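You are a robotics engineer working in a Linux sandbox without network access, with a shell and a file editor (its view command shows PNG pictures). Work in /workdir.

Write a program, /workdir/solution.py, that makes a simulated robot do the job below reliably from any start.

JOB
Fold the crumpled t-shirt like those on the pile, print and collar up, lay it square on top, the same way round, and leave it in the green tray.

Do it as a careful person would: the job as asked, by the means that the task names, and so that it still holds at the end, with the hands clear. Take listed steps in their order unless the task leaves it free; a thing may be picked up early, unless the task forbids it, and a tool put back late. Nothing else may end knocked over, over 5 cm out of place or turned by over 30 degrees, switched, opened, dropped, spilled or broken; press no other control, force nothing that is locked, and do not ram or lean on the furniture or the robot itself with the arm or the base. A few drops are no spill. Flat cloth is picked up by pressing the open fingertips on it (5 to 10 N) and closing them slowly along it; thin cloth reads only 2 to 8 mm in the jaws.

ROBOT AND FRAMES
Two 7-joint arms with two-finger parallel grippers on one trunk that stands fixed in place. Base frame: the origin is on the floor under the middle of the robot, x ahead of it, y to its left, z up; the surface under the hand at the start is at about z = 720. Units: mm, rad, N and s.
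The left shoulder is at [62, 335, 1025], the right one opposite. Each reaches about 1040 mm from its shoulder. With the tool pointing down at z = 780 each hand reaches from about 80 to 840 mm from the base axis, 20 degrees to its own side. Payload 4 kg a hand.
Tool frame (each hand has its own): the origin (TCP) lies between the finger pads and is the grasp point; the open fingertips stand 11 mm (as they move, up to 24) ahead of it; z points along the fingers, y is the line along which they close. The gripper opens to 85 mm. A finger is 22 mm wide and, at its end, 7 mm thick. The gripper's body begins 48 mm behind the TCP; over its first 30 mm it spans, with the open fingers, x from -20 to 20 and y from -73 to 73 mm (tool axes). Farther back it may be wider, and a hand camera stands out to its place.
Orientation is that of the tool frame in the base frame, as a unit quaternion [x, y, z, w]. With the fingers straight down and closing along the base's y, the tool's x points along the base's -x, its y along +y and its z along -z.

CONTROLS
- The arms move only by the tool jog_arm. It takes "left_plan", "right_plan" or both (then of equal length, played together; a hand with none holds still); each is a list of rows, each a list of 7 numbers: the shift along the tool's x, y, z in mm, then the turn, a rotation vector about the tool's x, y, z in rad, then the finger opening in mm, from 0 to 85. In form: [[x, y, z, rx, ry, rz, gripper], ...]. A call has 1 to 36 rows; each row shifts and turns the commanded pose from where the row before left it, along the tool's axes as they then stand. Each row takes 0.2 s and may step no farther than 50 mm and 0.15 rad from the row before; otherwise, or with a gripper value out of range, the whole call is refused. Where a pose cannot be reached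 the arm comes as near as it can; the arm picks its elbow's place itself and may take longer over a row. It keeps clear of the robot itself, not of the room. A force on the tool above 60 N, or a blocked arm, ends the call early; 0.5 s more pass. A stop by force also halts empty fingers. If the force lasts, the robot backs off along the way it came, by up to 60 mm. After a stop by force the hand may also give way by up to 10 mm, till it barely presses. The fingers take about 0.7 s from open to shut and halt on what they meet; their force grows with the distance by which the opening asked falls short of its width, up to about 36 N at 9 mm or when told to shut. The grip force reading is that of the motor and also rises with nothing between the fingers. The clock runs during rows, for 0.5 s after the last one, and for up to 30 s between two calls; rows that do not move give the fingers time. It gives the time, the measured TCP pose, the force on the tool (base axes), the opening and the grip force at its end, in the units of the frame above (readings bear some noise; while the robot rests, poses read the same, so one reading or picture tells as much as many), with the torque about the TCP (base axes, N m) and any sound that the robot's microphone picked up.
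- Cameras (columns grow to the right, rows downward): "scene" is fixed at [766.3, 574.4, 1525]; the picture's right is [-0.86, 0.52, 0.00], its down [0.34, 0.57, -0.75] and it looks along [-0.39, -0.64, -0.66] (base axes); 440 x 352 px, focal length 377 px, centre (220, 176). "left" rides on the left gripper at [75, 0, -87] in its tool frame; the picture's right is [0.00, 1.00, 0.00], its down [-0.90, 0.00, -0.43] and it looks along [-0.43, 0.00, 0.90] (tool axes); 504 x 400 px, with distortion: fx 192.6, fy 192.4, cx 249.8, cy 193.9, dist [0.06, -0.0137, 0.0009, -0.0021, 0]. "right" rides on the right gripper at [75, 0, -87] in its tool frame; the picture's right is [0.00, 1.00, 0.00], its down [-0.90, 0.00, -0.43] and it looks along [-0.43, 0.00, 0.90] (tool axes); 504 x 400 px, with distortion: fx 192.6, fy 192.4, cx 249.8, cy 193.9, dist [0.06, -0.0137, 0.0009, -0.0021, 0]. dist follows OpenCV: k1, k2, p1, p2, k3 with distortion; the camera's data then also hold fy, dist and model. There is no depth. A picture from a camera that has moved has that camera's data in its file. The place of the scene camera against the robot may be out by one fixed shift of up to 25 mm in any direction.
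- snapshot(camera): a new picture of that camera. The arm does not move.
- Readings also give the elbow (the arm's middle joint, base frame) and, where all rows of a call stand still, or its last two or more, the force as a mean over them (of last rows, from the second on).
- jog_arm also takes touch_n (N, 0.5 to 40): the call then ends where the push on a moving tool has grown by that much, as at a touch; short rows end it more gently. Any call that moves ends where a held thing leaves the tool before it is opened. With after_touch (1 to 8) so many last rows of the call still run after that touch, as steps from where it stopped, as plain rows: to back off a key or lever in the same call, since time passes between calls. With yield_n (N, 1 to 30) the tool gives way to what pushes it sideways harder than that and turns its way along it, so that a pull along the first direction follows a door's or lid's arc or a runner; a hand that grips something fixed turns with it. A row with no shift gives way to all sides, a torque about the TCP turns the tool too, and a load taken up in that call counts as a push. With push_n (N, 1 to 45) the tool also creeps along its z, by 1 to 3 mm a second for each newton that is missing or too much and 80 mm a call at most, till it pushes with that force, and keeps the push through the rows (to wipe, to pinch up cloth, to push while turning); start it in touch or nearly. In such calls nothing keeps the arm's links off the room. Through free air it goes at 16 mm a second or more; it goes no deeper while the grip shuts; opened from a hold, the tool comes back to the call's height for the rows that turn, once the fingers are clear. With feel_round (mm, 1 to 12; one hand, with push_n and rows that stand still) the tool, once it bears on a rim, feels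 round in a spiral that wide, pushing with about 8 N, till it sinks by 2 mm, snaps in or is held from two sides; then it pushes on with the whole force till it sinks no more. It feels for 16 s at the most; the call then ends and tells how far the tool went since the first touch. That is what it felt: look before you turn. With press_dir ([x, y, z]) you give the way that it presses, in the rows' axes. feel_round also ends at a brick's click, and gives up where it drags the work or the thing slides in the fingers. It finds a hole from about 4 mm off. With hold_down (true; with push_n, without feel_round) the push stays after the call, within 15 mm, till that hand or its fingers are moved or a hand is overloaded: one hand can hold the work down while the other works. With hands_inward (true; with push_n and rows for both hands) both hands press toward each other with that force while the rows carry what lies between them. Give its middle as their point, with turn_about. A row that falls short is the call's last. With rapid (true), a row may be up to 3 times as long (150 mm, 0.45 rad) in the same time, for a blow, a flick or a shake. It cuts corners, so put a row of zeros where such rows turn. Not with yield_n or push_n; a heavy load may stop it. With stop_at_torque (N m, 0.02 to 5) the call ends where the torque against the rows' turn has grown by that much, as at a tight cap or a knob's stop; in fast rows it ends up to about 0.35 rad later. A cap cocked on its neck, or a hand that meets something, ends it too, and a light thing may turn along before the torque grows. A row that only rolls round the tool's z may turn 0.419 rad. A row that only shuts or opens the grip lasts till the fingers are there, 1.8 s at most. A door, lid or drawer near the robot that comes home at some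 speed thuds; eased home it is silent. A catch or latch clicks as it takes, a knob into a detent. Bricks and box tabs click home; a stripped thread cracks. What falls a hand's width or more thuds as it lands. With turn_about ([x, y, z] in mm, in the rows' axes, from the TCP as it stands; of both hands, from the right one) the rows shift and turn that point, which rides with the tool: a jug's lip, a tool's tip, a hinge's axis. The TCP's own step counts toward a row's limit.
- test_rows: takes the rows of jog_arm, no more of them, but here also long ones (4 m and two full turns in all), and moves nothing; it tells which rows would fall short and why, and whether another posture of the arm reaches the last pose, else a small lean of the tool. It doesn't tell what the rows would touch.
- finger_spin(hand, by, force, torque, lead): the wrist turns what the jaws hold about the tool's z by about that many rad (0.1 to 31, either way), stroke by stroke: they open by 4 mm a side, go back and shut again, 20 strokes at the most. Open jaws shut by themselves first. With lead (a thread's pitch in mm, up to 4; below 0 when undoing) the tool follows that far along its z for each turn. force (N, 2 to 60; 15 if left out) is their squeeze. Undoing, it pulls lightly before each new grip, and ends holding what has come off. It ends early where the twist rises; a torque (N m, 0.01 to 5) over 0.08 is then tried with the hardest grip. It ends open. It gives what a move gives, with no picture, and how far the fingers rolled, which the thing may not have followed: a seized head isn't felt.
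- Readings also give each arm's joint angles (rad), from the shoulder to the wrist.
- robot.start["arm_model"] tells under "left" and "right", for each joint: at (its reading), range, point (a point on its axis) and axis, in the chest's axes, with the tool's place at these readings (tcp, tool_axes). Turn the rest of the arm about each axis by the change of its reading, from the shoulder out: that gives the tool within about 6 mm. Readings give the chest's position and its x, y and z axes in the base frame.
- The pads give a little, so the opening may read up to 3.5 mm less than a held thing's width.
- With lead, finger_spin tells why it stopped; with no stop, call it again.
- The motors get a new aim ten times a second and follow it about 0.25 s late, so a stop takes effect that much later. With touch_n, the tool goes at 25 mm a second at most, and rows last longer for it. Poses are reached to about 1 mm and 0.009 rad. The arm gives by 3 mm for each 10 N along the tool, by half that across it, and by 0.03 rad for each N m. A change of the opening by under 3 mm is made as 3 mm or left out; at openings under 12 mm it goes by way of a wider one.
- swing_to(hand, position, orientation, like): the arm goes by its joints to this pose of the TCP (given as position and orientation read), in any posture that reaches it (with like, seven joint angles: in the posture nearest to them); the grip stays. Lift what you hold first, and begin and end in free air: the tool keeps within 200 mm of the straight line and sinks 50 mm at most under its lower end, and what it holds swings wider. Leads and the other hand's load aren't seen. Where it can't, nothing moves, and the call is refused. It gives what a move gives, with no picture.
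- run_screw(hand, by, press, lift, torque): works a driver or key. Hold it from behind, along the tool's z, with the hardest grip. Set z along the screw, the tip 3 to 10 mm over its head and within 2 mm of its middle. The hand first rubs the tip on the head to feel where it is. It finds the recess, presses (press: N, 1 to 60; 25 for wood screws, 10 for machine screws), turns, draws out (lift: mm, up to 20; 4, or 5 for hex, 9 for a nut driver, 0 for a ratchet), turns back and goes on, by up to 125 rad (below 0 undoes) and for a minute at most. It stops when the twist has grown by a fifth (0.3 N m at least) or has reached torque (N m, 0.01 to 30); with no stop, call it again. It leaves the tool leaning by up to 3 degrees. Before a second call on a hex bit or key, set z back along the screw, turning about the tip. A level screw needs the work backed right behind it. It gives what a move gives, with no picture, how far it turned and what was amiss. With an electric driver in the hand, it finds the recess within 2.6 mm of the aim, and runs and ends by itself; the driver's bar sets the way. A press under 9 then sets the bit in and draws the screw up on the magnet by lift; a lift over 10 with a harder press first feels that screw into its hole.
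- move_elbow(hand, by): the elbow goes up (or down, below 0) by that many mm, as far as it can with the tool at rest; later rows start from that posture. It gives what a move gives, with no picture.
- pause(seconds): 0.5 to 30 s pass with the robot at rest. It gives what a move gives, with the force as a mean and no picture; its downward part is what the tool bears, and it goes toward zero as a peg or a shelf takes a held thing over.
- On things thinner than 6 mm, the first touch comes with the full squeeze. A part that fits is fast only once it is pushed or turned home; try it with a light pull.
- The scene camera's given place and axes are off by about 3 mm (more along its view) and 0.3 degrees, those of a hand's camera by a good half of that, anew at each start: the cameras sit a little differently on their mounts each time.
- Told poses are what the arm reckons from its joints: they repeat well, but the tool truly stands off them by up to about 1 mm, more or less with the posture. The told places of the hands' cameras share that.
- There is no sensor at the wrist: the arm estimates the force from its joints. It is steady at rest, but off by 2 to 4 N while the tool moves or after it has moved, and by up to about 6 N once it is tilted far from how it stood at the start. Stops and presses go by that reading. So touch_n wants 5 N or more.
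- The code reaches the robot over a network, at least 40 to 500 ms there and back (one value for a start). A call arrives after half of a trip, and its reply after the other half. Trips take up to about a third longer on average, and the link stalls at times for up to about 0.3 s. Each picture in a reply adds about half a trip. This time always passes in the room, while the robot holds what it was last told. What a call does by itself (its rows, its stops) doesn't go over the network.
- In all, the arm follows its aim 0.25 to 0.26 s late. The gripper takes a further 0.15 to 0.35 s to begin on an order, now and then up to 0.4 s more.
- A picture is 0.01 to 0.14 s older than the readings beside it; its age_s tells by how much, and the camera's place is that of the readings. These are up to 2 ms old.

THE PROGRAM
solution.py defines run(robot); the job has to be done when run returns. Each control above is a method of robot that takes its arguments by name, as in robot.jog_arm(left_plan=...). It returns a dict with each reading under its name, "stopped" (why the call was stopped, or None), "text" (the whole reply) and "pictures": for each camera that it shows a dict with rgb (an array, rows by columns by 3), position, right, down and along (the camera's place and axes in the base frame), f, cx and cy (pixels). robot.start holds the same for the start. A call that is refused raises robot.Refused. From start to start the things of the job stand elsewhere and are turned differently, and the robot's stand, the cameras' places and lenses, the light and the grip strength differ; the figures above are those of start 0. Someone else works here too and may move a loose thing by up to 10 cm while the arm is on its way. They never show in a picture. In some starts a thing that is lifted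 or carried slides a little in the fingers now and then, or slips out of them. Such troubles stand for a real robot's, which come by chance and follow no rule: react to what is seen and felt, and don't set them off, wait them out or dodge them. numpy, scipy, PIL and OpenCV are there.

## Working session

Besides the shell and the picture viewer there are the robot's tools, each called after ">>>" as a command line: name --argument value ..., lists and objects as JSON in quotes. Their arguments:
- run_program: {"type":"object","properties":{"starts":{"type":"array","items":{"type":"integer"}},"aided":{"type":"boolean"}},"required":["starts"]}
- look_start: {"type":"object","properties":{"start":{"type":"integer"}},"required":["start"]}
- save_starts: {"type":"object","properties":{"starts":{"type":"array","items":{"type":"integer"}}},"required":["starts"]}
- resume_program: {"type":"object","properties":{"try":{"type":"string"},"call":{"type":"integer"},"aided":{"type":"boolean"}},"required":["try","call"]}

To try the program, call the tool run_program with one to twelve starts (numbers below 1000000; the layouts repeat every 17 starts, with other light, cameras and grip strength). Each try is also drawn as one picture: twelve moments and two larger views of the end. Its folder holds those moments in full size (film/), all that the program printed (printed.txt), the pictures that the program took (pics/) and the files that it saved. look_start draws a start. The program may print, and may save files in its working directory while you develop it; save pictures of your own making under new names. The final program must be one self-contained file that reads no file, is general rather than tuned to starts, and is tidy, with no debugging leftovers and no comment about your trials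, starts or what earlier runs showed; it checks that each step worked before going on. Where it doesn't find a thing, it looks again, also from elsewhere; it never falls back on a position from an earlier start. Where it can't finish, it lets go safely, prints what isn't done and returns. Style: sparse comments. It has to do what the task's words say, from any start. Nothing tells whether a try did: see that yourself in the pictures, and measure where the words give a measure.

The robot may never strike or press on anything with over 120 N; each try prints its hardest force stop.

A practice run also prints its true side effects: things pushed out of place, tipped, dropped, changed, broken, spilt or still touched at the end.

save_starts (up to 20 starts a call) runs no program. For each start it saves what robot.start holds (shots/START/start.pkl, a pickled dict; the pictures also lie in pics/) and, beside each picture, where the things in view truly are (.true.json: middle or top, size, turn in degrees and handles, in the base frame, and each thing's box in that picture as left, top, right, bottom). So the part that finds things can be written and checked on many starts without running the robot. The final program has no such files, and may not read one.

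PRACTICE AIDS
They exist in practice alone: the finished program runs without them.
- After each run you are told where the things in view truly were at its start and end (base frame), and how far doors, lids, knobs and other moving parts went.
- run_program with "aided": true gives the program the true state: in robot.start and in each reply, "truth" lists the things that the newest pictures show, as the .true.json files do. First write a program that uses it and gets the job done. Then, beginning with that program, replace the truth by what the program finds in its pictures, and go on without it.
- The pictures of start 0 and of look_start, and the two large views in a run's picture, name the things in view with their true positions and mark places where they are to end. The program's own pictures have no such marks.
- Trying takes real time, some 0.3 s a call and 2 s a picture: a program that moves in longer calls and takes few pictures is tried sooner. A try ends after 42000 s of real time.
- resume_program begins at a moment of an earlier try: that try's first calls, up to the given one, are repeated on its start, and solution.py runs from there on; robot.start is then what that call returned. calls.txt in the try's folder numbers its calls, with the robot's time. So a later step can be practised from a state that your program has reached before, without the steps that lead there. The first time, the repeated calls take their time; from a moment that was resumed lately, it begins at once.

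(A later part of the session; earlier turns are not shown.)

View /workdir/w/a.png

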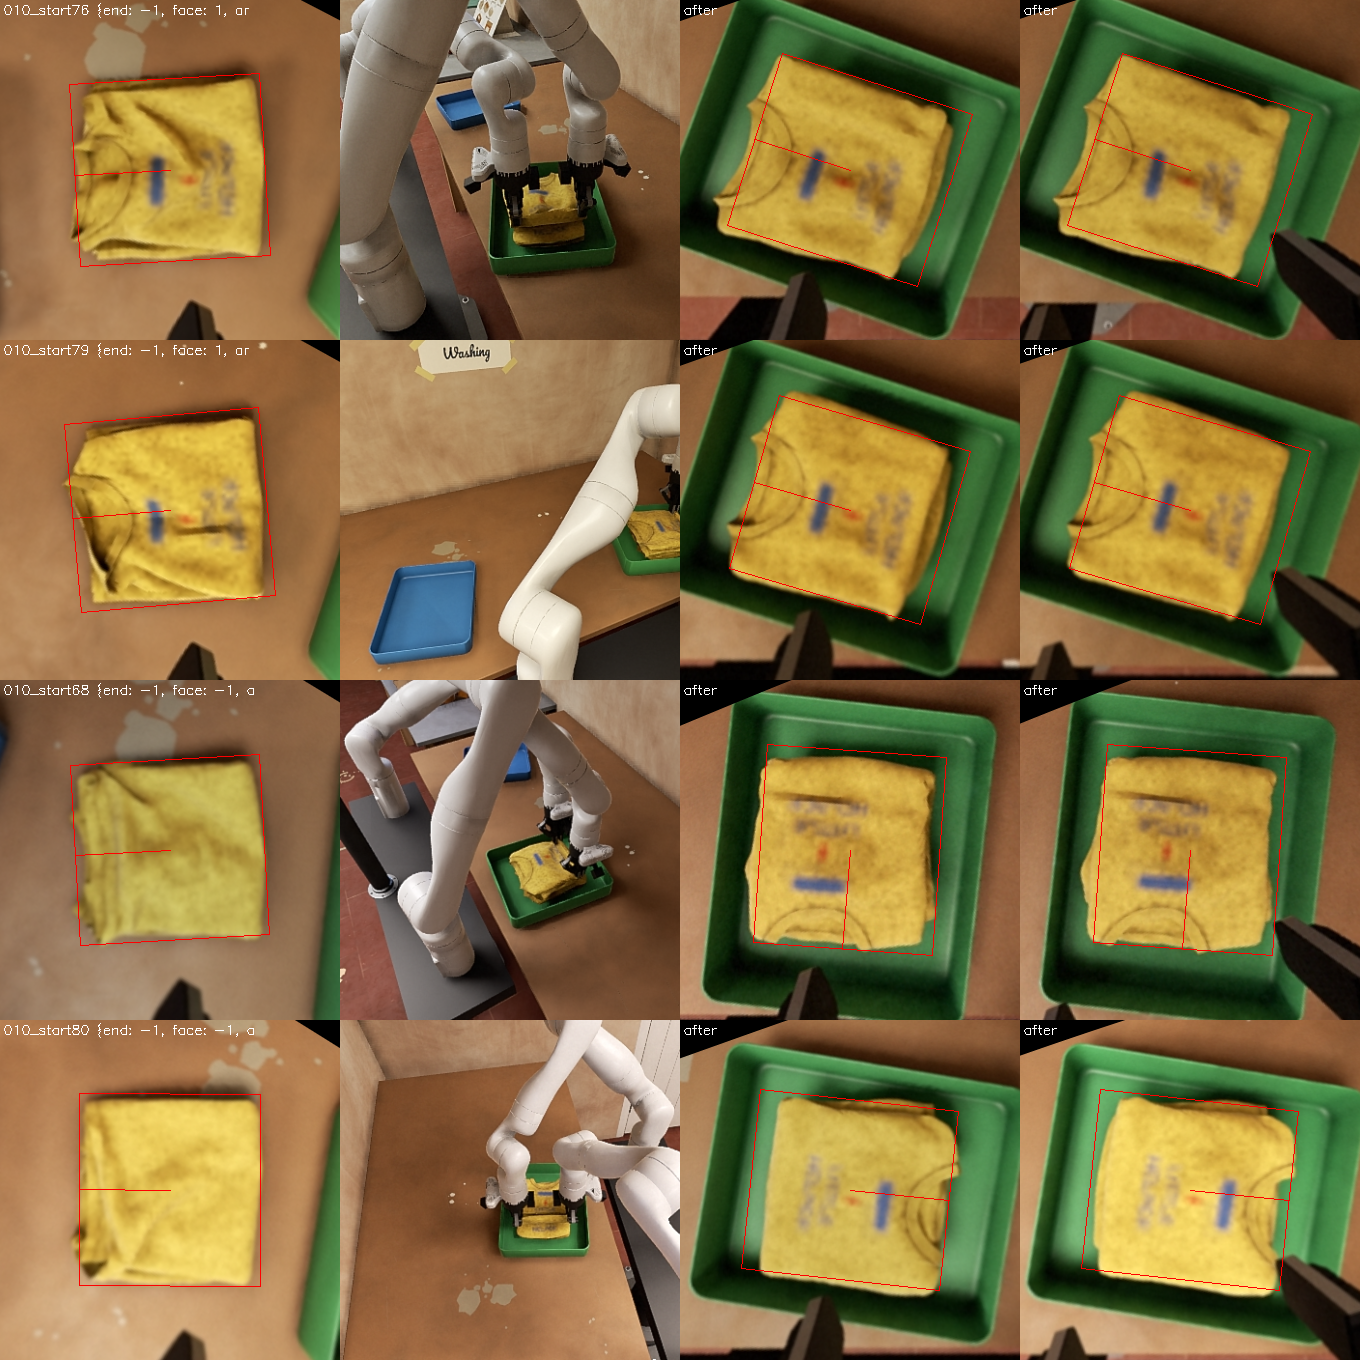

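View /workdir/w/b.png

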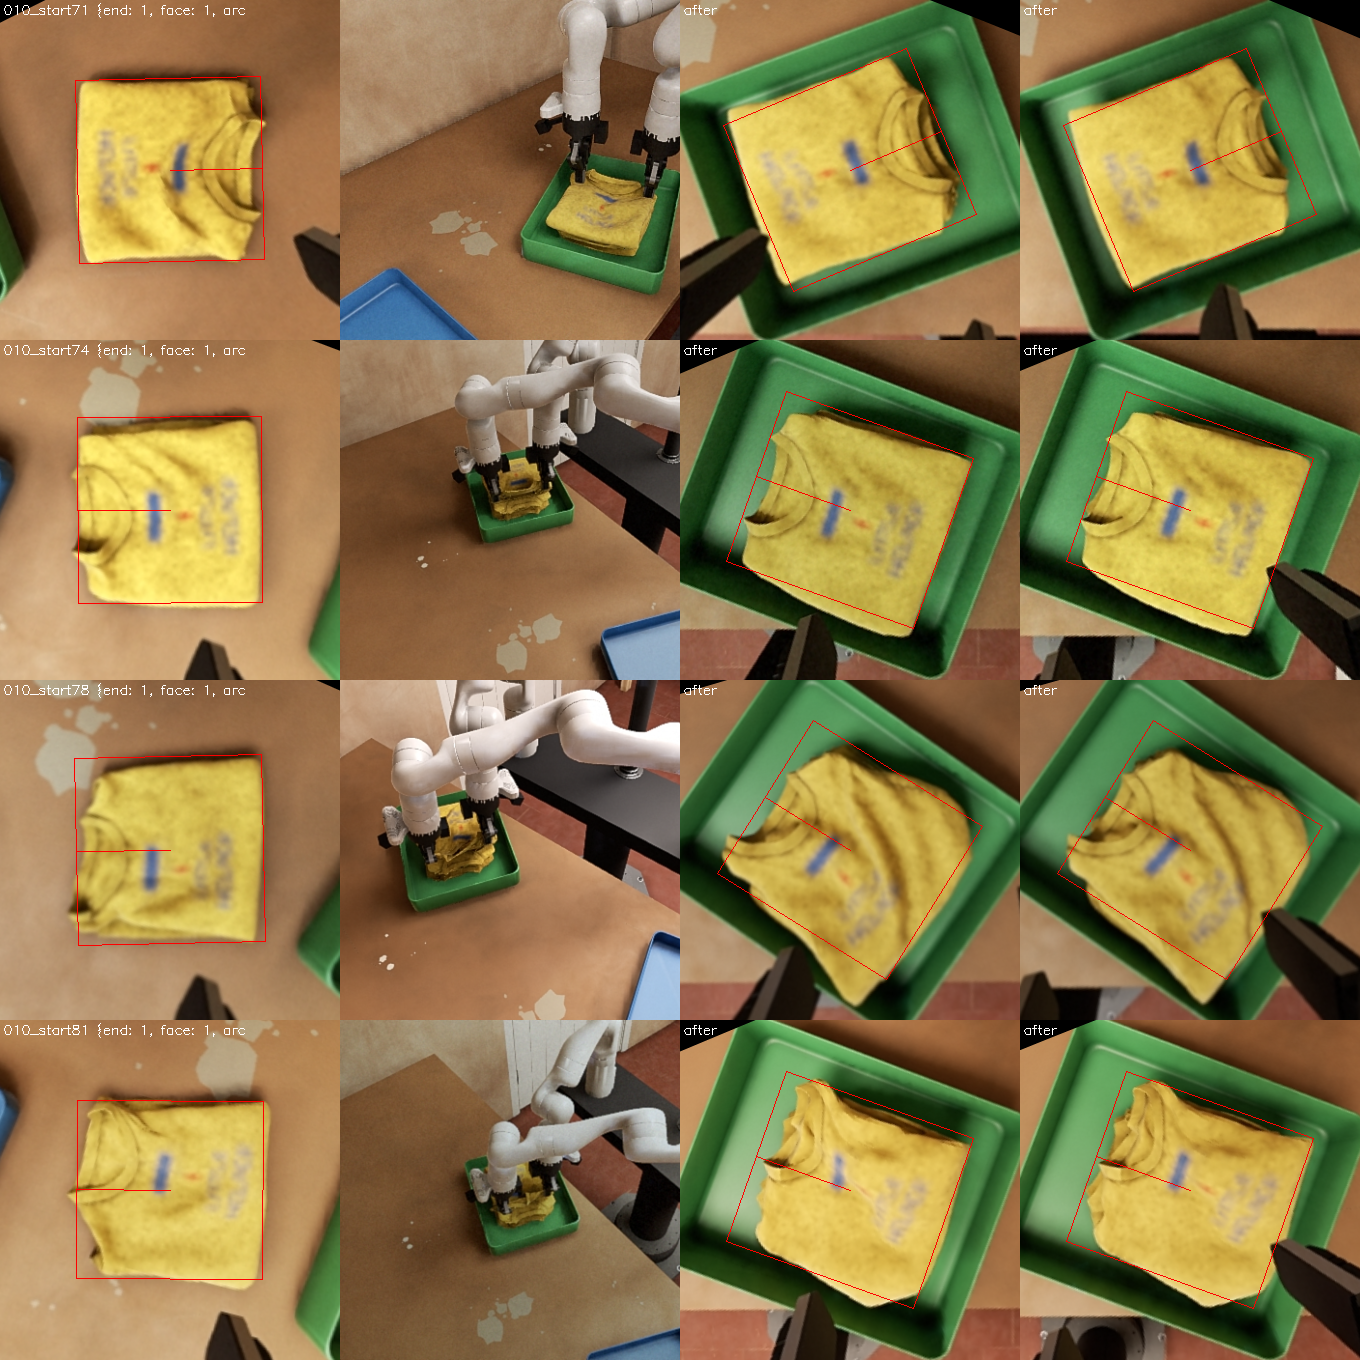

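View /workdir/w/c.png

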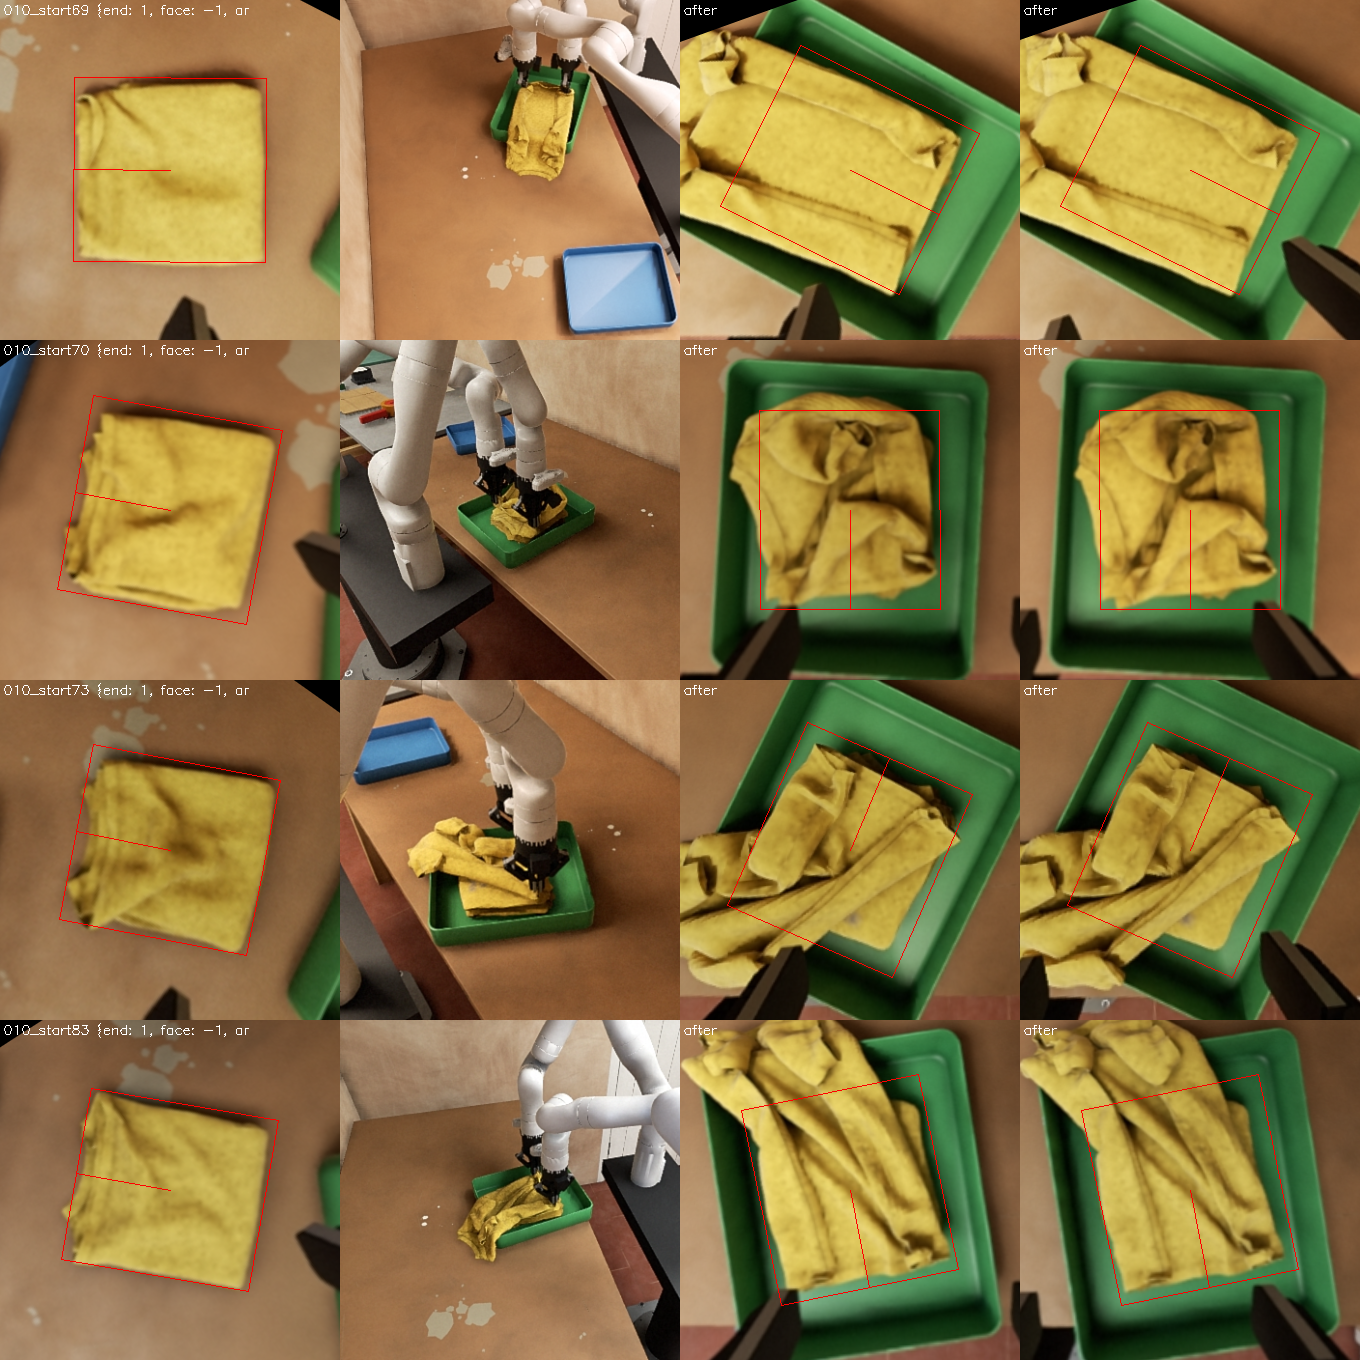

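View /workdir/runs/010_start79/film.png

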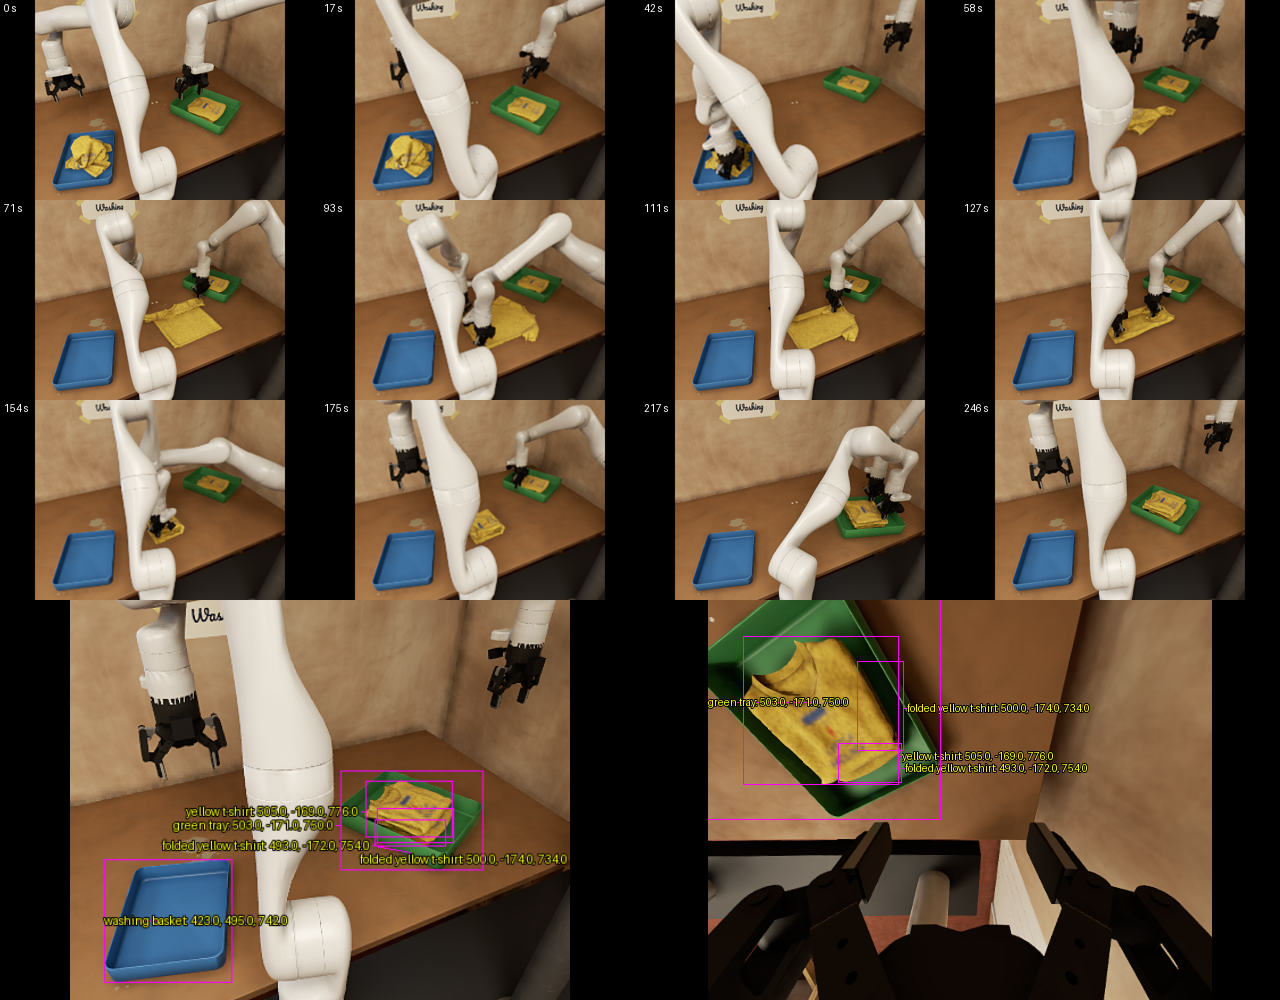

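```bash
cd /workdir; for s in 76 79 68 80 71 74; do echo "=== $s"; awk '/^BUNDLE/{f=1} f' runs/010_start$s/log.txt | grep -E '^(BUNDLE|pile|  truth|  truepile|STACKED|pinched|carried|carry)' | cut -c1-330; done
```

```text
=== 76
BUNDLE 500 117 1.63 190 184 16 9
pile 684 -392 0.44 188 173 764 8.36 -1.17
carry ['right', 'left'] 0.31 432 52 720 0.06 0.00 0.00 0.00 575 60 720 0.06 0.00 0.00 0.00
carry ['right', 'left'] 0.25 432 52 720 0.06 0.00 0.00 0.00 575 60 720 0.06 0.00 0.00 0.00
carry ['right', 'left'] 0.40 432 52 720 0.06 0.00 0.00 0.00 575 60 720 0.06 0.00 0.00 0.00
carry ['right', 'left'] -0.43 432 52 720 -3.09 0.00 0.00 0.00 575 60 720 0.06 0.00 0.00 0.00
carry ['right', 'left'] 0.55 432 52 720 0.06 0.00 0.00 0.00 575 60 720 0.06 0.00 0.00 0.00
carry ['left', 'right'] 0.34 575 60 720 0.06 0.00 0.00 0.00 432 52 720 0.06 0.00 0.00 0.00
carry ['right', 'left'] 1.11 432 52 720 0.06 0.00 0.00 0.00 575 60 720 0.06 0.00 0.00 0.00
  truepile [412.0, -227.0, 754.0] -19
pile 414 -227 1.26 186 173 764 8.45 -0.41
BUNDLE 500 115 1.63 191 183 17 9
carry ['right', 'left'] -0.52 432 53 720 -3.09 0.00 0.00 0.00 575 61 720 0.06 0.00 0.00 0.00
pinched 6.80 22
pinched 7.20 19
  truth centre=416 -215 777 corners=352 -102 783 312 -256 768 481 -308 784 528 -160 786 top_z=804 own_corners=391 -116 779 498 -160 773 437 -173 773 390 -185 770 lies_open=0.28 neck=430 -120 770
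  truepile [412.0, -229.0, 754.0] -19
carried 6.50 6.80
STACKED
  truth centre=416 -215 776 corners=352 -101 780 309 -268 787 474 -322 781 528 -160 786 top_z=796 own_corners=391 -116 778 498 -160 773 437 -172 772 390 -185 770 lies_open=0.30 neck=430 -119 769
  truth centre=557 -279 776 corners=593 -154 780 444 -241 786 522 -396 781 675 -320 785 top_z=796 own_corners=611 -192 778 654 -299 773 602 -264 772 560 -239 770 lies_open=0.31 neck=635 -222 769
  truepile [544.0, -286.0, 754.0] -64
=== 79
BUNDLE 483 110 1.66 192 189 16 5.27
pile 704 -374 0.51 187 173 764 8.62 -0.68
carry ['right', 'left'] 0.25 414 42 720 0.09 0.00 0.00 0.00 562 56 720 0.09 0.00 0.00 0.00
carry ['right', 'left'] 0.19 414 42 720 0.09 0.00 0.00 0.00 562 56 720 0.09 0.00 0.00 0.00
carry ['right', 'left'] 0.31 414 42 720 0.09 0.00 0.00 0.00 562 56 720 0.09 0.00 0.00 0.00
carry ['right', 'left'] -0.57 414 42 720 -3.05 0.00 0.00 0.00 562 56 720 0.09 0.00 0.00 0.00
carry ['right', 'left'] 0.45 414 42 720 0.09 0.00 0.00 0.00 562 56 720 0.09 0.00 0.00 0.00
carry ['left', 'right'] 0.25 562 56 720 0.09 0.00 0.00 0.00 414 42 720 0.09 0.00 0.00 0.00
carry ['right', 'left'] 1.00 414 42 720 0.09 0.00 0.00 0.00 562 56 720 0.09 0.00 0.00 0.00
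  truepile [392.0, -228.0, 754.0] -17
pile 395 -231 1.29 185 172 764 8.99 -0.60
BUNDLE 482 109 1.66 194 189 16 5.03
carry ['right', 'left'] -0.61 414 42 720 -3.05 0.00 0.00 0.00 562 55 720 0.09 0.00 0.00 0.00
pinched 6.10 6.10 33 23
  truth centre=398 -221 776 corners=333 -105 767 286 -263 769 458 -315 772 511 -164 754 top_z=799 own_corners=375 -117 771 476 -150 771 420 -214 770 392 -222 770 lies_open=0.28 neck=418 -128 770
  truepile [391.0, -231.0, 754.0] -16
carried 5.80 4.80
STACKED
  truth centre=398 -221 776 corners=334 -105 765 284 -271 782 455 -328 782 511 -164 753 top_z=796 own_corners=375 -117 771 476 -150 771 420 -214 770 392 -221 770 lies_open=0.31 neck=419 -128 770
  truth centre=505 -169 776 corners=541 -42 765 388 -124 783 470 -285 782 625 -209 752 top_z=796 own_corners=562 -80 771 611 -174 771 526 -180 770 500 -166 770 lies_open=0.31 neck=586 -117 770
  truepile [493.0, -172.0, 754.0] -62
=== 68
BUNDLE 460 97 1.63 189 181 None
pile 653 -452 2.28 187 168 764 11 0.18
carry ['right', 'left'] 2.86 393 36 720 0.06 0.00 0.00 0.00 533 44 720 3.20 0.00 0.00 0.00
carry ['right', 'left'] 0.75 393 36 720 0.06 0.00 0.00 0.00 533 44 720 0.06 0.00 0.00 0.00
carry ['right', 'left'] 3.17 393 36 720 0.06 0.00 0.00 0.00 533 44 720 3.20 0.00 0.00 0.00
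carry ['right', 'left'] 0.46 393 36 720 0.06 0.00 0.00 0.00 533 44 720 0.06 0.00 0.00 0.00
carry ['right', 'left'] 3.40 393 36 720 0.06 0.00 0.00 0.00 533 44 720 3.20 0.00 0.00 0.00
carry ['right', 'left'] 0.39 393 36 720 0.06 0.00 0.00 0.00 533 44 720 0.06 0.00 0.00 0.00
carry ['left', 'right'] 3.25 533 44 720 -3.08 0.00 0.00 0.00 393 36 720 0.06 0.00 0.00 0.00
  truepile [407.0, -209.0, 754.0] 85
pile 412 -205 3.07 185 166 764 11 -0.54
BUNDLE 459 97 1.63 189 180 None
carry ['right', 'left'] 0.49 393 34 720 0.06 0.00 0.00 0.00 533 42 720 0.06 0.00 0.00 0.00
pinched 6.80 16
pinched 8.10 25
  truth centre=412 -194 779 corners=317 -107 769 318 -277 781 465 -292 772 476 -118 768 top_z=807 own_corners=335 -275 774 342 -128 766 398 -144 779 377 -198 782 lies_open=0.27 neck=313 -173 765
  truepile [409.0, -209.0, 754.0] 85
carried 4.70 7.10
STACKED
  truth centre=413 -194 778 corners=499 -125 785 316 -107 767 317 -277 779 489 -287 781 top_z=800 own_corners=334 -275 774 342 -128 766 397 -144 780 375 -198 780 lies_open=0.30 neck=312 -173 764
  truth centre=665 -444 778 corners=658 -314 767 539 -434 779 653 -563 781 776 -456 785 top_z=799 own_corners=552 -445 774 663 -346 766 690 -397 780 636 -420 780 lies_open=0.30 neck=609 -356 764
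  truepile [652.0, -451.0, 754.0] 40
=== 80
BUNDLE 466 89 1.53 178 193 None
pile 642 -614 -2.09 183 172 760 10 0.02
carry ['right', 'left'] -0.35 388 38 720 -3.18 0.00 0.00 0.00 541 32 720 -0.04 0.00 0.00 0.00
carry ['right', 'left'] -0.54 388 38 720 -3.18 0.00 0.00 0.00 541 32 720 -0.04 0.00 0.00 0.00
carry ['right', 'left'] 0.18 388 38 720 -0.04 0.00 0.00 0.00 541 32 720 -0.04 0.00 0.00 0.00
carry ['left', 'right'] 0.34 541 32 720 -0.04 0.00 0.00 0.00 388 38 720 -0.04 0.00 0.00 0.00
carry ['right', 'left'] 0.24 388 38 720 -0.04 0.00 0.00 0.00 541 32 720 -0.04 0.00 0.00 0.00
carry ['left', 'right'] 0.45 541 32 720 -0.04 0.00 0.00 0.00 388 38 720 -0.04 0.00 0.00 0.00
carry ['right', 'left'] 0.31 388 38 720 -0.04 0.00 0.00 0.00 541 32 720 -0.04 0.00 0.00 0.00
  truepile [406.0, -220.0, 754.0] 172
pile 404 -215 -1.68 181 169 760 9 -0.89
BUNDLE 466 87 1.57 181 192 None
carry ['right', 'left'] -0.66 390 33 720 -3.15 0.00 0.00 0.00 542 33 720 -0.00 0.00 0.00 0.00
pinched 7.00 7.00 23 21
  truth centre=400 -223 778 corners=317 -154 797 299 -297 782 495 -303 765 499 -172 768 top_z=801 own_corners=463 -308 768 323 -291 773 345 -220 774 404 -244 771 lies_open=0.26 neck=381 -317 760
  truepile [406.0, -215.0, 754.0] 171
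carried 6.70 6.70
STACKED
  truth centre=400 -221 778 corners=323 -126 784 298 -296 781 495 -303 765 500 -151 781 top_z=798 own_corners=463 -308 768 323 -291 772 345 -220 774 404 -244 771 lies_open=0.30 neck=380 -317 759
  truth centre=638 -619 778 corners=602 -503 784 514 -650 781 693 -731 764 757 -594 781 top_z=798 own_corners=661 -724 768 539 -655 772 587 -597 774 632 -642 771 lies_open=0.30 neck=581 -700 758
  truepile [645.0, -616.0, 754.0] 148
=== 71
BUNDLE 446 -142 -1.55 185 182 10 0.93
pile 687 375 -1.98 182 169 768 8.89 -0.98
carry ['right', 'left'] 0.39 376 -195 720 0.02 0.00 0.00 0.00 518 -193 720 0.02 0.00 0.00 0.00
carry ['right', 'left'] 0.35 376 -195 720 0.02 0.00 0.00 0.00 518 -193 720 0.02 0.00 0.00 0.00
carry ['right', 'left'] 0.39 376 -195 720 0.02 0.00 0.00 0.00 518 -193 720 0.02 0.00 0.00 0.00
carry ['right', 'left'] -0.33 376 -195 720 -3.12 0.00 0.00 0.00 518 -193 720 0.02 0.00 0.00 0.00
carry ['right', 'left'] 0.38 376 -195 720 0.02 0.00 0.00 0.00 518 -193 720 0.02 0.00 0.00 0.00
carry ['left', 'right'] 0.51 518 -193 720 0.02 0.06 0.00 0.00 376 -195 720 0.02 0.00 0.00 0.00
carry ['right', 'left'] 0.69 376 -195 720 0.02 0.00 0.00 0.00 518 -193 720 0.02 0.00 0.00 0.00
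  truepile [404.0, 208.0, 754.0] -158
pile 399 208 -1.17 186 169 764 9 0.26
BUNDLE 446 -142 -1.55 185 183 10 0.52
carry ['right', 'left'] -0.29 376 -195 720 -3.12 0.00 0.00 0.00 518 -193 720 0.02 0.00 0.00 0.00
pinched 8.00 6.00 19 10
  truth centre=399 225 778 corners=460 330 784 291 265 769 335 121 769 503 176 776 top_z=819 own_corners=474 177 802 371 130 783 353 210 773 434 252 777 lies_open=0.26 neck=423 150 801
  truepile [406.0, 205.0, 754.0] -159
carried 6.00 3.60
STACKED
  truth centre=399 223 778 corners=459 330 783 291 264 768 339 116 771 515 174 771 top_z=802 own_corners=480 153 783 380 125 779 353 208 773 434 251 777 lies_open=0.29 neck=429 137 770
  truepile [406.0, 203.0, 754.0] -159
  truth centre=619 217 778 corners=573 323 768 501 185 771 665 100 771 737 249 782 top_z=801 own_corners=625 110 782 535 163 779 576 240 773 664 211 777 lies_open=0.29 neck=578 135 770
  truepile [610.0, 198.0, 754.0] 155
=== 74
BUNDLE 549 160 1.58 184 186 17 0.74
pile 696 -354 0.45 186 171 760 8.41 0.12
carry ['left', 'right'] 1.67 475 211 720 0.01 0.00 0.00 0.00 621 212 720 0.01 0.45 0.00 0.00
carry ['left', 'right'] 1.61 475 211 720 0.01 0.00 0.00 0.00 621 212 720 0.01 0.45 0.00 0.00
carry ['left', 'right'] 1.73 475 211 720 0.01 0.00 0.00 0.00 621 212 720 0.01 0.45 0.00 0.00
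carry ['right', 'left'] -0.26 621 212 720 0.01 0.00 0.00 0.00 475 211 720 3.15 0.00 0.00 0.00
carry ['left', 'right'] 1.89 475 211 720 0.01 0.00 0.00 0.00 621 212 720 0.01 0.45 0.00 0.00
carry ['right', 'left'] 0.30 621 212 720 0.01 0.00 0.00 0.00 475 211 720 0.01 0.00 0.00 0.00
  truepile [454.0, -186.0, 754.0] -20
pile 457 -186 1.23 185 167 760 8.48 1.35
BUNDLE 551 160 1.58 184 186 17 2.48
carry ['right', 'left'] -0.17 623 212 720 0.01 0.00 0.00 0.00 477 211 720 3.15 0.03 0.00 0.00
pinched 6.40 4.30 12 24
  truth centre=445 -199 778 corners=384 -103 772 331 -247 780 506 -310 781 558 -165 774 top_z=822 own_corners=437 -116 780 519 -144 776 458 -223 770 395 -204 773 lies_open=0.28 neck=481 -120 807
  truepile [455.0, -184.0, 754.0] -20
carried 4.80 4.30
STACKED
  truth centre=445 -199 777 corners=407 -80 785 331 -249 778 506 -312 779 552 -131 794 top_z=796 own_corners=438 -113 778 517 -142 772 458 -223 770 395 -204 773 lies_open=0.31 neck=485 -102 766
  truth centre=681 -354 777 corners=740 -245 785 565 -307 778 642 -477 779 804 -384 793 top_z=796 own_corners=737 -290 778 772 -367 772 673 -381 770 641 -322 773 lies_open=0.32 neck=778 -316 766
  truepile [699.0, -351.0, 754.0] -65
```

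```bash
cd /workdir; cat src/b_sight.py src/c_shirt.py
```

```text
# ---------------------------------------------------------------- sight
# Pictures are turned into maps of level planes: rows along x, columns along y.

CELL = 2.0
ORIGIN = np.array([100.0, -1150.0])
GRID = np.stack(np.meshgrid(np.arange(520), np.arange(1150), indexing='ij'), -1) * CELL + ORIGIN
FAR, RIGHT = 900.0, -570.0      # nothing is moved nearer to the walls than this
RIM = {'basket': TABLE + 45, 'tray': TABLE + 60}
FINGER_OUTLINE = [(0, 400), (0, 322), (45, 282), (90, 280), (112, 264), (148, 222), (168, 215), (184, 218),
                  (190, 250), (164, 306), (170, 338), (198, 316), (250, 316), (250, 400)]


def sample(chart, points):
    index = np.round((np.asarray(points) - ORIGIN) / CELL).astype(int)
    return chart[np.clip(index[..., 0], 0, chart.shape[0] - 1), np.clip(index[..., 1], 0, chart.shape[1] - 1)]


def painted(polygon):
    chart = np.zeros(GRID.shape[:2], np.uint8)
    cv2.fillPoly(chart, [np.round((polygon - ORIGIN) / CELL * 16).astype(np.int32)[:, ::-1]], 1, shift=4)
    return chart > 0


def depth_in(mask):
    """Distance to the edge of a mask, positive inside."""
    inside, outside = (cv2.distanceTransform(m.astype(np.uint8), cv2.DIST_L2, 5) for m in (mask, ~mask))
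    return CELL * np.clip(np.where(mask, inside - 0.5, 0.5 - outside), -1e3, 1e3)


def opened(mask, mm):
    size = int(mm / CELL) | 1
    return cv2.morphologyEx(mask.astype(np.uint8), cv2.MORPH_OPEN, cv2.getStructuringElement(cv2.MORPH_ELLIPSE, (size, size))) > 0


def closed(mask, mm):
    return ~opened(~mask, mm)


def area(mask):
    return float(mask.sum()) * CELL ** 2


def middle_of(mask):
    return GRID[mask].mean(0)


def outline(mask):
    """Edge of the largest patch, counter-clockwise; None without one."""
    contours, _ = cv2.findContours(mask.astype(np.uint8), cv2.RETR_EXTERNAL, cv2.CHAIN_APPROX_NONE)
    if not contours:
        return None
    points = max(contours, key=cv2.contourArea)[:, 0, ::-1] * CELL + ORIGIN
    return points if cv2.contourArea(points.astype(np.float32), True) > 0 else points[::-1]


def patch(mask):
    edge = outline(mask)
    return mask if edge is None else painted(edge)


def hull(mask):
    edge = outline(mask)
    return mask if edge is None else painted(cv2.convexHull(edge.astype(np.float32))[:, 0])


class View:
    """One picture of a hand's camera, taken with open fingers, sorted into kinds of surface."""

    def __init__(self, picture):
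        self.camera, self.level, self.grid = picture, None, None
        rgb = cv2.GaussianBlur(np.asarray(picture['rgb'], np.float32), (0, 0), 0.7)
        logs = np.log(rgb + 4)
        red, yellow = logs[..., 0] - logs[..., 1], logs[..., 1] - logs[..., 2]
        seen = np.ones(red.shape, np.uint8)
        fingers = np.array(FINGER_OUTLINE)
        cv2.fillPoly(seen, [fingers, fingers * [-1, 1] + [498, 0]], 0)
        seen[310:, -8:] = 0
        wood = (seen > 0) & (red > 0.12) & (red < 0.65) & (yellow > 0.2) & (np.abs(yellow - red - 0.15) < 0.3)
        if wood.mean() > 0.05:
            red += np.clip(0.4 - np.median(red[wood]), -0.02, 0.14)
            yellow += np.clip(0.5 - np.median(yellow[wood]), -0.02, 0.16)
        lit = rgb.max(2) > 22
        cloth = np.minimum.reduce([yellow - 0.17 - 1.8 * red, yellow - 0.57, 2 * red + 0.1])
        self.layers = {
            'seen': seen - 0.5,
            'cloth': np.where(lit, cloth, -0.3),
            'tray': np.where(lit, np.minimum(-0.15 - red, yellow - 0.2), -0.3),
            'basket': np.where(lit, np.minimum(0.05 - yellow, -0.03 - red), -0.3),
            'wood': np.where(lit, np.minimum(red - 0.1, yellow - np.maximum(0.2, 1.15 * red - 0.15)), -0.3),
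            'yellow': yellow,
            'light': logs[..., 1]}

    def pixels(self, points, z):
        c = self.camera
        frame = np.array([c['right'], c['down'], c['along']], np.float32)
        rays = (points - c['position'][:2]).astype(np.float32) @ frame[:, :2].T + np.float32(z - c['position'][2]) * frame[:, 2]
        x, y = (rays[..., i] / np.maximum(rays[..., 2], 1) for i in (0, 1))
        k1, k2, p1, p2, fx, fy, cx, cy = np.float32([*c['dist'][:4], c['f'], c['fy'], c['cx'], c['cy']])
        r = np.minimum(x * x + y * y, 3.5)
        bulge = 1 + k1 * r + k2 * r * r
        return ((x * bulge + 2 * p1 * x * y + p2 * (r + 2 * x * x)) * fx + cx,
                np.where(r < 3.2, (y * bulge + p1 * (r + 2 * y * y) + 2 * p2 * x * y) * fy + cy, np.float32(-9)))

    def read(self, layer, pixels):
        return cv2.remap(self.layers[layer].astype(np.float32), *pixels, cv2.INTER_LINEAR, borderValue=-1)

    def chart(self, layer, z):
        if z != self.level:
            self.level, self.grid = z, self.pixels(GRID, z)
        return self.read(layer, self.grid)

    def mask(self, layer, z):
        return (self.chart(layer, z) > 0) & (self.chart('seen', z) > 0.4)


def agreed(views, layer, z):
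    """Where all views that see a place show this surface there."""
    some = np.any([view.mask(layer, z) for view in views], 0)
    return some & np.all([view.mask(layer, z) | ~view.mask('seen', z) for view in views], 0)


def cloth_in(views, z, within):
    """The largest piece of cloth within a region, with its dark folds filled in."""
    return patch(opened(closed(agreed(views, 'cloth', z) & within, 22), 8))


def container(views, kind):
    """Footprint of the basket or the tray; None if it is not in view."""
    top, foot = (hull(opened(np.any([view.mask(kind, z) for view in views], 0), 5)) for z in (RIM[kind], TABLE))
    return top & foot if area(top & foot) > 9000 else None


def table_top(views, things):
    """The table, from its near edge and from where its colour or brightness breaks off on the left."""
    x, y = GRID[:, 0, 0], GRID[0, :, 1]
    known = np.any([view.mask('seen', TABLE) for view in views], 0)
    top = np.any([view.mask(layer, TABLE) for view in views for layer in ('wood', 'cloth', 'tray', 'basket')], 0)
    gaps, nearest = ndimage.distance_transform_edt(~known, return_indices=True)
    top = patch(opened(closed(top[tuple(nearest)], 24) & (gaps * CELL < 70), 60))
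    near = np.median(x[top.argmax(0)][np.abs(y) < 450])
    rows = (x > max(near + 30, 340)) & (x < 800)
    light = np.percentile(views[0].chart('light', TABLE)[rows], 70, axis=0)
    ends = (top[rows].mean(0) < 0.3) | (np.roll(light, 6) - light > 0.25)
    taken = y[things.any(0)]
    left, right = y[ends & (y > taken.max() + 110)].min(initial=y[-1]), min(RIGHT, taken.min())
    return (GRID[..., 0] > near) & (GRID[..., 0] < FAR) & (GRID[..., 1] < left) & (GRID[..., 1] > right)


class Box:
    """The smallest rectangle round a mask; `way` runs along its longer side."""

    def __init__(self, mask):
        centre, size, degrees = cv2.minAreaRect(outline(mask).astype(np.float32))
        self.centre, self.size = np.array(centre), np.sort(size)[::-1] + CELL
        self.way = heading(np.radians(degrees + 90 * (size[1] > size[0])))


def print_marks(views, mask, z):
    """How much bluer than the cloth each place within the mask is."""
    inner = depth_in(mask) > 12
    total, count = np.zeros(mask.shape), np.zeros(mask.shape)
    for view in views:
        yellow, seen = view.chart('yellow', z), view.mask('seen', z) & inner
        if seen.any():
            total += seen * (np.median(yellow[seen]) - yellow)
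            count += seen
    return total / np.maximum(count, 1)


def print_bar(marks):
    """Middle of the solid bar under the collar; None if it does not show."""
    blurred = cv2.GaussianBlur(marks, (0, 0), 4 / CELL)
    if blurred.max() < 0.5:
        return None
    labels, _ = ndimage.label(blurred > 0.6 * blurred.max())
    return middle_of(labels == labels.flat[blurred.argmax()])


class Bundle:
    """A folded shirt or the pile: centre, way to the collar, length and width."""

    def __init__(self, views, mask, z, way=None):
        self.mask, self.z, self.edge = mask, z, outline(mask)
        marks = print_marks(views, mask, z)
        self.bar = print_bar(marks)
        if way is None:
            if self.bar is None:
                raise Trouble('no print shows on the folded shirt')
            offsets = GRID[mask] - self.bar
            way = -(np.clip(marks[mask] - 0.12, 0, 0.3) * (np.linalg.norm(offsets, axis=1) > 22)) @ offsets
        self.way = heading(min(angle_of(way) + np.radians(np.arange(-40, 40.1, 0.5)), key=self.unevenness))
        (back, right), (front, left) = self.extent(self.way)
        self.length, self.width = front - back, left - right
        self.centre = (front + back) / 2 * self.way + (left + right) / 2 * left_of(self.way)

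    def extent(self, way):
        flat = self.edge @ frame_of(way).T
        return np.percentile(flat, 4, axis=0), np.percentile(flat, 96, axis=0)

    def grips(self, end, bite):
        """Grips at the two corners of the collar end (1) or the folded end (-1)."""
        frame, corners = frame_of(end * self.way), np.array([1, -1]) * (self.width / 2 - 20)
        along, across = frame @ (self.edge - self.centre).T
        reach = np.mean([along[np.abs(across - corner) < 10].max() for corner in corners])
        return [Grip(self.centre + (reach, corner) @ frame, -frame[0], bite, swivel=0) for corner in corners]

    def unevenness(self, angle):
        """How far the edge runs from the two sides and the folded end of its rectangle."""
        way = heading(angle)
        along, across = self.edge @ way, self.edge @ left_of(way)
        (back, right), (_, left) = self.extent(way)
        return np.minimum(np.abs([along - back, across - right, across - left]).min(0), 15).mean()


def top_height(views, middle, heights):
    """The height at which two views of the cloth round a place look alike."""
    near = GRID[np.linalg.norm(GRID - middle, axis=2) < 70][None]
    return max(heights, key=lambda z: np.corrcoef(*(view.read('yellow', view.pixels(near, z))[0] for view in views))[0, 1])


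def pile_in(views, tray):
    rough = cloth_in(views, RIM['tray'], tray)
    if area(rough) < 12000:
        raise Trouble('no pile shows in the tray')
    z = top_height(views, middle_of(rough), TABLE + np.arange(20, 100, 4))
    return Bundle(views, cloth_in(views, z - 4, tray), z)
# ---------------------------------------------------------------- the shirt's shape
# Shirt coordinates: from its middle toward the collar, and to the left of that.

HEM, ARMPIT, CUFF, SLEEVE = (-194, 143), (29, 145), (29, 178), (86, 224)
SHOULDER_TIP, NECK, BAR = (162, 119), (196, 48), (108, 0)
HALF_OUTLINE = np.array([HEM, ARMPIT, CUFF, SLEEVE, (138, 160), SHOULDER_TIP, NECK, (185, 0)], float)
HOME = np.array([600.0, 0.0])
HOLDS = {'hem': (HEM, (0.8, -0.6)), 'shoulders': (SHOULDER_TIP, (-0.92, -0.4)), 'sleeves': (SLEEVE, (0, -1))}


def beads(ring, spacing):
    """Evenly spaced points on a counter-clockwise ring, and the inward way at each."""
    loop = np.vstack([ring, ring[:1]])
    run = np.append(0, np.cumsum(np.linalg.norm(np.diff(loop, axis=0), axis=1)))
    marks = np.arange(0, run[-1], spacing)

    def at(shift):
        return np.stack([np.interp(marks + shift, run, column, period=run[-1]) for column in loop.T], 1)

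    tangent = at(10) - at(-10)
    tangent /= np.maximum(np.linalg.norm(tangent, axis=1, keepdims=True), 1e-6)
    return (at(-3) + at(0) + at(3)) / 3, tangent[:, ::-1] * [-1, 1]


class Pattern:
    """The outline of the flat shirt, its sides folded in to these distances from the middle."""

    def __init__(self, left=np.inf, right=np.inf):
        whole = painted(np.vstack([HALF_OUTLINE * [1, -1], HALF_OUTLINE[-2::-1]]) + HOME)
        mask = whole & (GRID[..., 1] < left) & (GRID[..., 1] > -right)
        self.depth = cv2.GaussianBlur(depth_in(mask), (0, 0), 1.5)
        self.slope = np.stack(np.gradient(self.depth, CELL), -1)
        self.rim = beads(outline(mask), 5)[0] - HOME

    def likeness(self, points, inward):
        """For edge points in shirt coordinates: how well each lies on the outline, and how deep inside it."""
        depth = sample(self.depth, points + HOME)
        agrees = (sample(self.slope, points + HOME) * inward).sum(-1) > 0.6
        return agrees * np.clip(1.15 - np.abs(depth) / 20, 0, 1), depth

    def score(self, points, inward):
        match, depth = self.likeness(points, inward)
        return match.mean(-1) - 0.5 * (depth < -22).mean(-1)

    def refined(self, edge, inward, centre, angle):
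        for _ in range(12):
            frame = frame_of(heading(angle))
            points = (edge - centre) @ frame.T
            match, depth = self.likeness(points, inward @ frame.T)
            slope = sample(self.slope, points + HOME)
            rates = np.column_stack([slope, (slope * points[:, ::-1] * [-1, 1]).sum(1) / 150])
            step = np.linalg.solve(rates.T * match @ rates + np.eye(3), rates.T @ (match * depth))
            centre, angle = centre + step[:2] @ frame, angle + step[2] / 150
        frame = frame_of(heading(angle))
        return self.score((edge - centre) @ frame.T, inward @ frame.T), centre, angle


class Shirt:
    """The cloth on the table, and the place of the pattern that explains most of its edge."""

    def __init__(self, views, mask, pattern, near=None):
        self.views, self.mask, self.pattern, self.depth = views, mask, pattern, depth_in(mask)
        self.edge, inward = beads(outline(mask), 5)
        self.bar = print_bar(print_marks(views, mask, TABLE + 4))
        middle, shifts = middle_of(mask), np.mgrid[-168:169:14, -168:169:14].reshape(2, -1).T
        guesses = []
        for angle in np.radians(np.arange(0, 360, 6)) if near is None else angle_of(near) + np.radians(np.arange(-30, 31, 6)):
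            frame = frame_of(heading(angle))
            scores = pattern.score((self.edge[::4] - middle) @ frame.T + shifts[:, None], inward[::4] @ frame.T)
            scores += self.bar_bonus(middle - shifts @ frame, angle)
            guesses.append((scores.max(), middle - shifts[scores.argmax()] @ frame, angle))
        guesses.sort(key=lambda guess: -guess[0])
        fits = [pattern.refined(self.edge, inward, *guess[1:]) for guess in guesses[:14]]
        self.score, self.centre, angle = max(((score + self.bar_bonus(centre, angle), centre, angle)
                                              for score, centre, angle in fits), key=lambda fit: fit[0])
        self.way = heading(angle)
        self.frame = frame_of(self.way)

    def bar_bonus(self, centre, angle):
        if self.bar is None:
            return 0
        return 0.12 * (np.linalg.norm(centre + BAR[0] * heading(angle) - self.bar, axis=-1) < 24)

    def place(self, point):
        return self.centre + np.asarray(point) @ self.frame

    def local(self, points):
        return (points - self.centre) @ self.frame.T

    def exposure(self, hold):
        """Mean distance of the pattern's edge from the cloth's edge, round the worse of the two places to hold."""
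        rim = self.pattern.rim
        return max(np.abs(sample(self.depth, self.place(rim[np.linalg.norm(rim - point, axis=1) < 45]))).mean()
                   for point in np.multiply(HOLDS[hold][0], [[1, 1], [1, -1]]))

    def flaw(self):
        """Greatest distance between the edges of the pattern and the cloth; sleeves may be curled."""
        rim = self.pattern.rim
        body = rim[(rim[:, 0] < ARMPIT[0] - 10) | (np.abs(rim[:, 1]) < 130)]
        return -float(min(sample(self.depth, self.place(body)).min(),
                          sample(self.pattern.depth, self.local(self.edge) + HOME).min()))

    def wrinkles(self):
        """Depth of the darkest shading on the body."""
        spots = np.stack(np.mgrid[-170:165:2, -120:121:2], -1)
        light = np.mean([view.read('light', view.pixels(self.place(spots), TABLE + 4)) for view in self.views], 0)
        shade = cv2.GaussianBlur(light, (0, 0), 8) - cv2.GaussianBlur(light, (0, 0), 2)
        return np.percentile(shade[(spots[..., 0] < 10) | (np.abs(spots[..., 1]) < 85)], 99)

    def flat_on_its_face(self, leeway):
        across = self.local(self.edge)[:, 1]
        return (self.bar is None and self.flaw() < 20 * leeway and self.wrinkles() < 0.055 * leeway ** 2
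                and min(across.max(), -across.min()) > ARMPIT[1] + 15)

    def grip_at(self, point, inward, bite, **options):
        """A grip on the cloth's edge nearest to a point of the pattern."""
        inward = unit(inward) @ self.frame
        target = self.place(point) - 8 * inward
        return Grip(self.edge[np.linalg.norm(self.edge - target, axis=1).argmin()], inward, bite, **options)

    def grips(self, hold):
        point, inward = HOLDS[hold]
        return [self.grip_at(np.multiply(point, [1, side]), np.multiply(inward, [1, side]), 22) for side in (1, -1)]

    def ends(self):
        """Grips at the two places of the edge that lie farthest apart."""
        spans = np.linalg.norm(self.edge[:, None] - self.edge, axis=2)
        return [tip_grip(self.mask, self.edge[i]) for i in np.unravel_index(spans.argmax(), spans.shape)]


def tip_grip(mask, tip, **options):
    points = GRID[mask]
    return Grip(tip, unit(points[np.linalg.norm(points - tip, axis=1) < 40].mean(0) - tip), 22, **options)


def loose_tips(mask, **options):
    """Grips on the parts that stick out farthest from a heap, best first."""
    edge, _ = beads(outline(mask), 5)
    reach = np.linalg.norm(edge - middle_of(mask), axis=1) - 0.7 * sample(depth_in(opened(mask, 100)), edge)
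    peaks = np.flatnonzero(reach == ndimage.maximum_filter1d(reach, 15, mode='wrap'))
    return [tip_grip(mask, edge[i], **options) for i in sorted(peaks, key=lambda i: -reach[i])]
```

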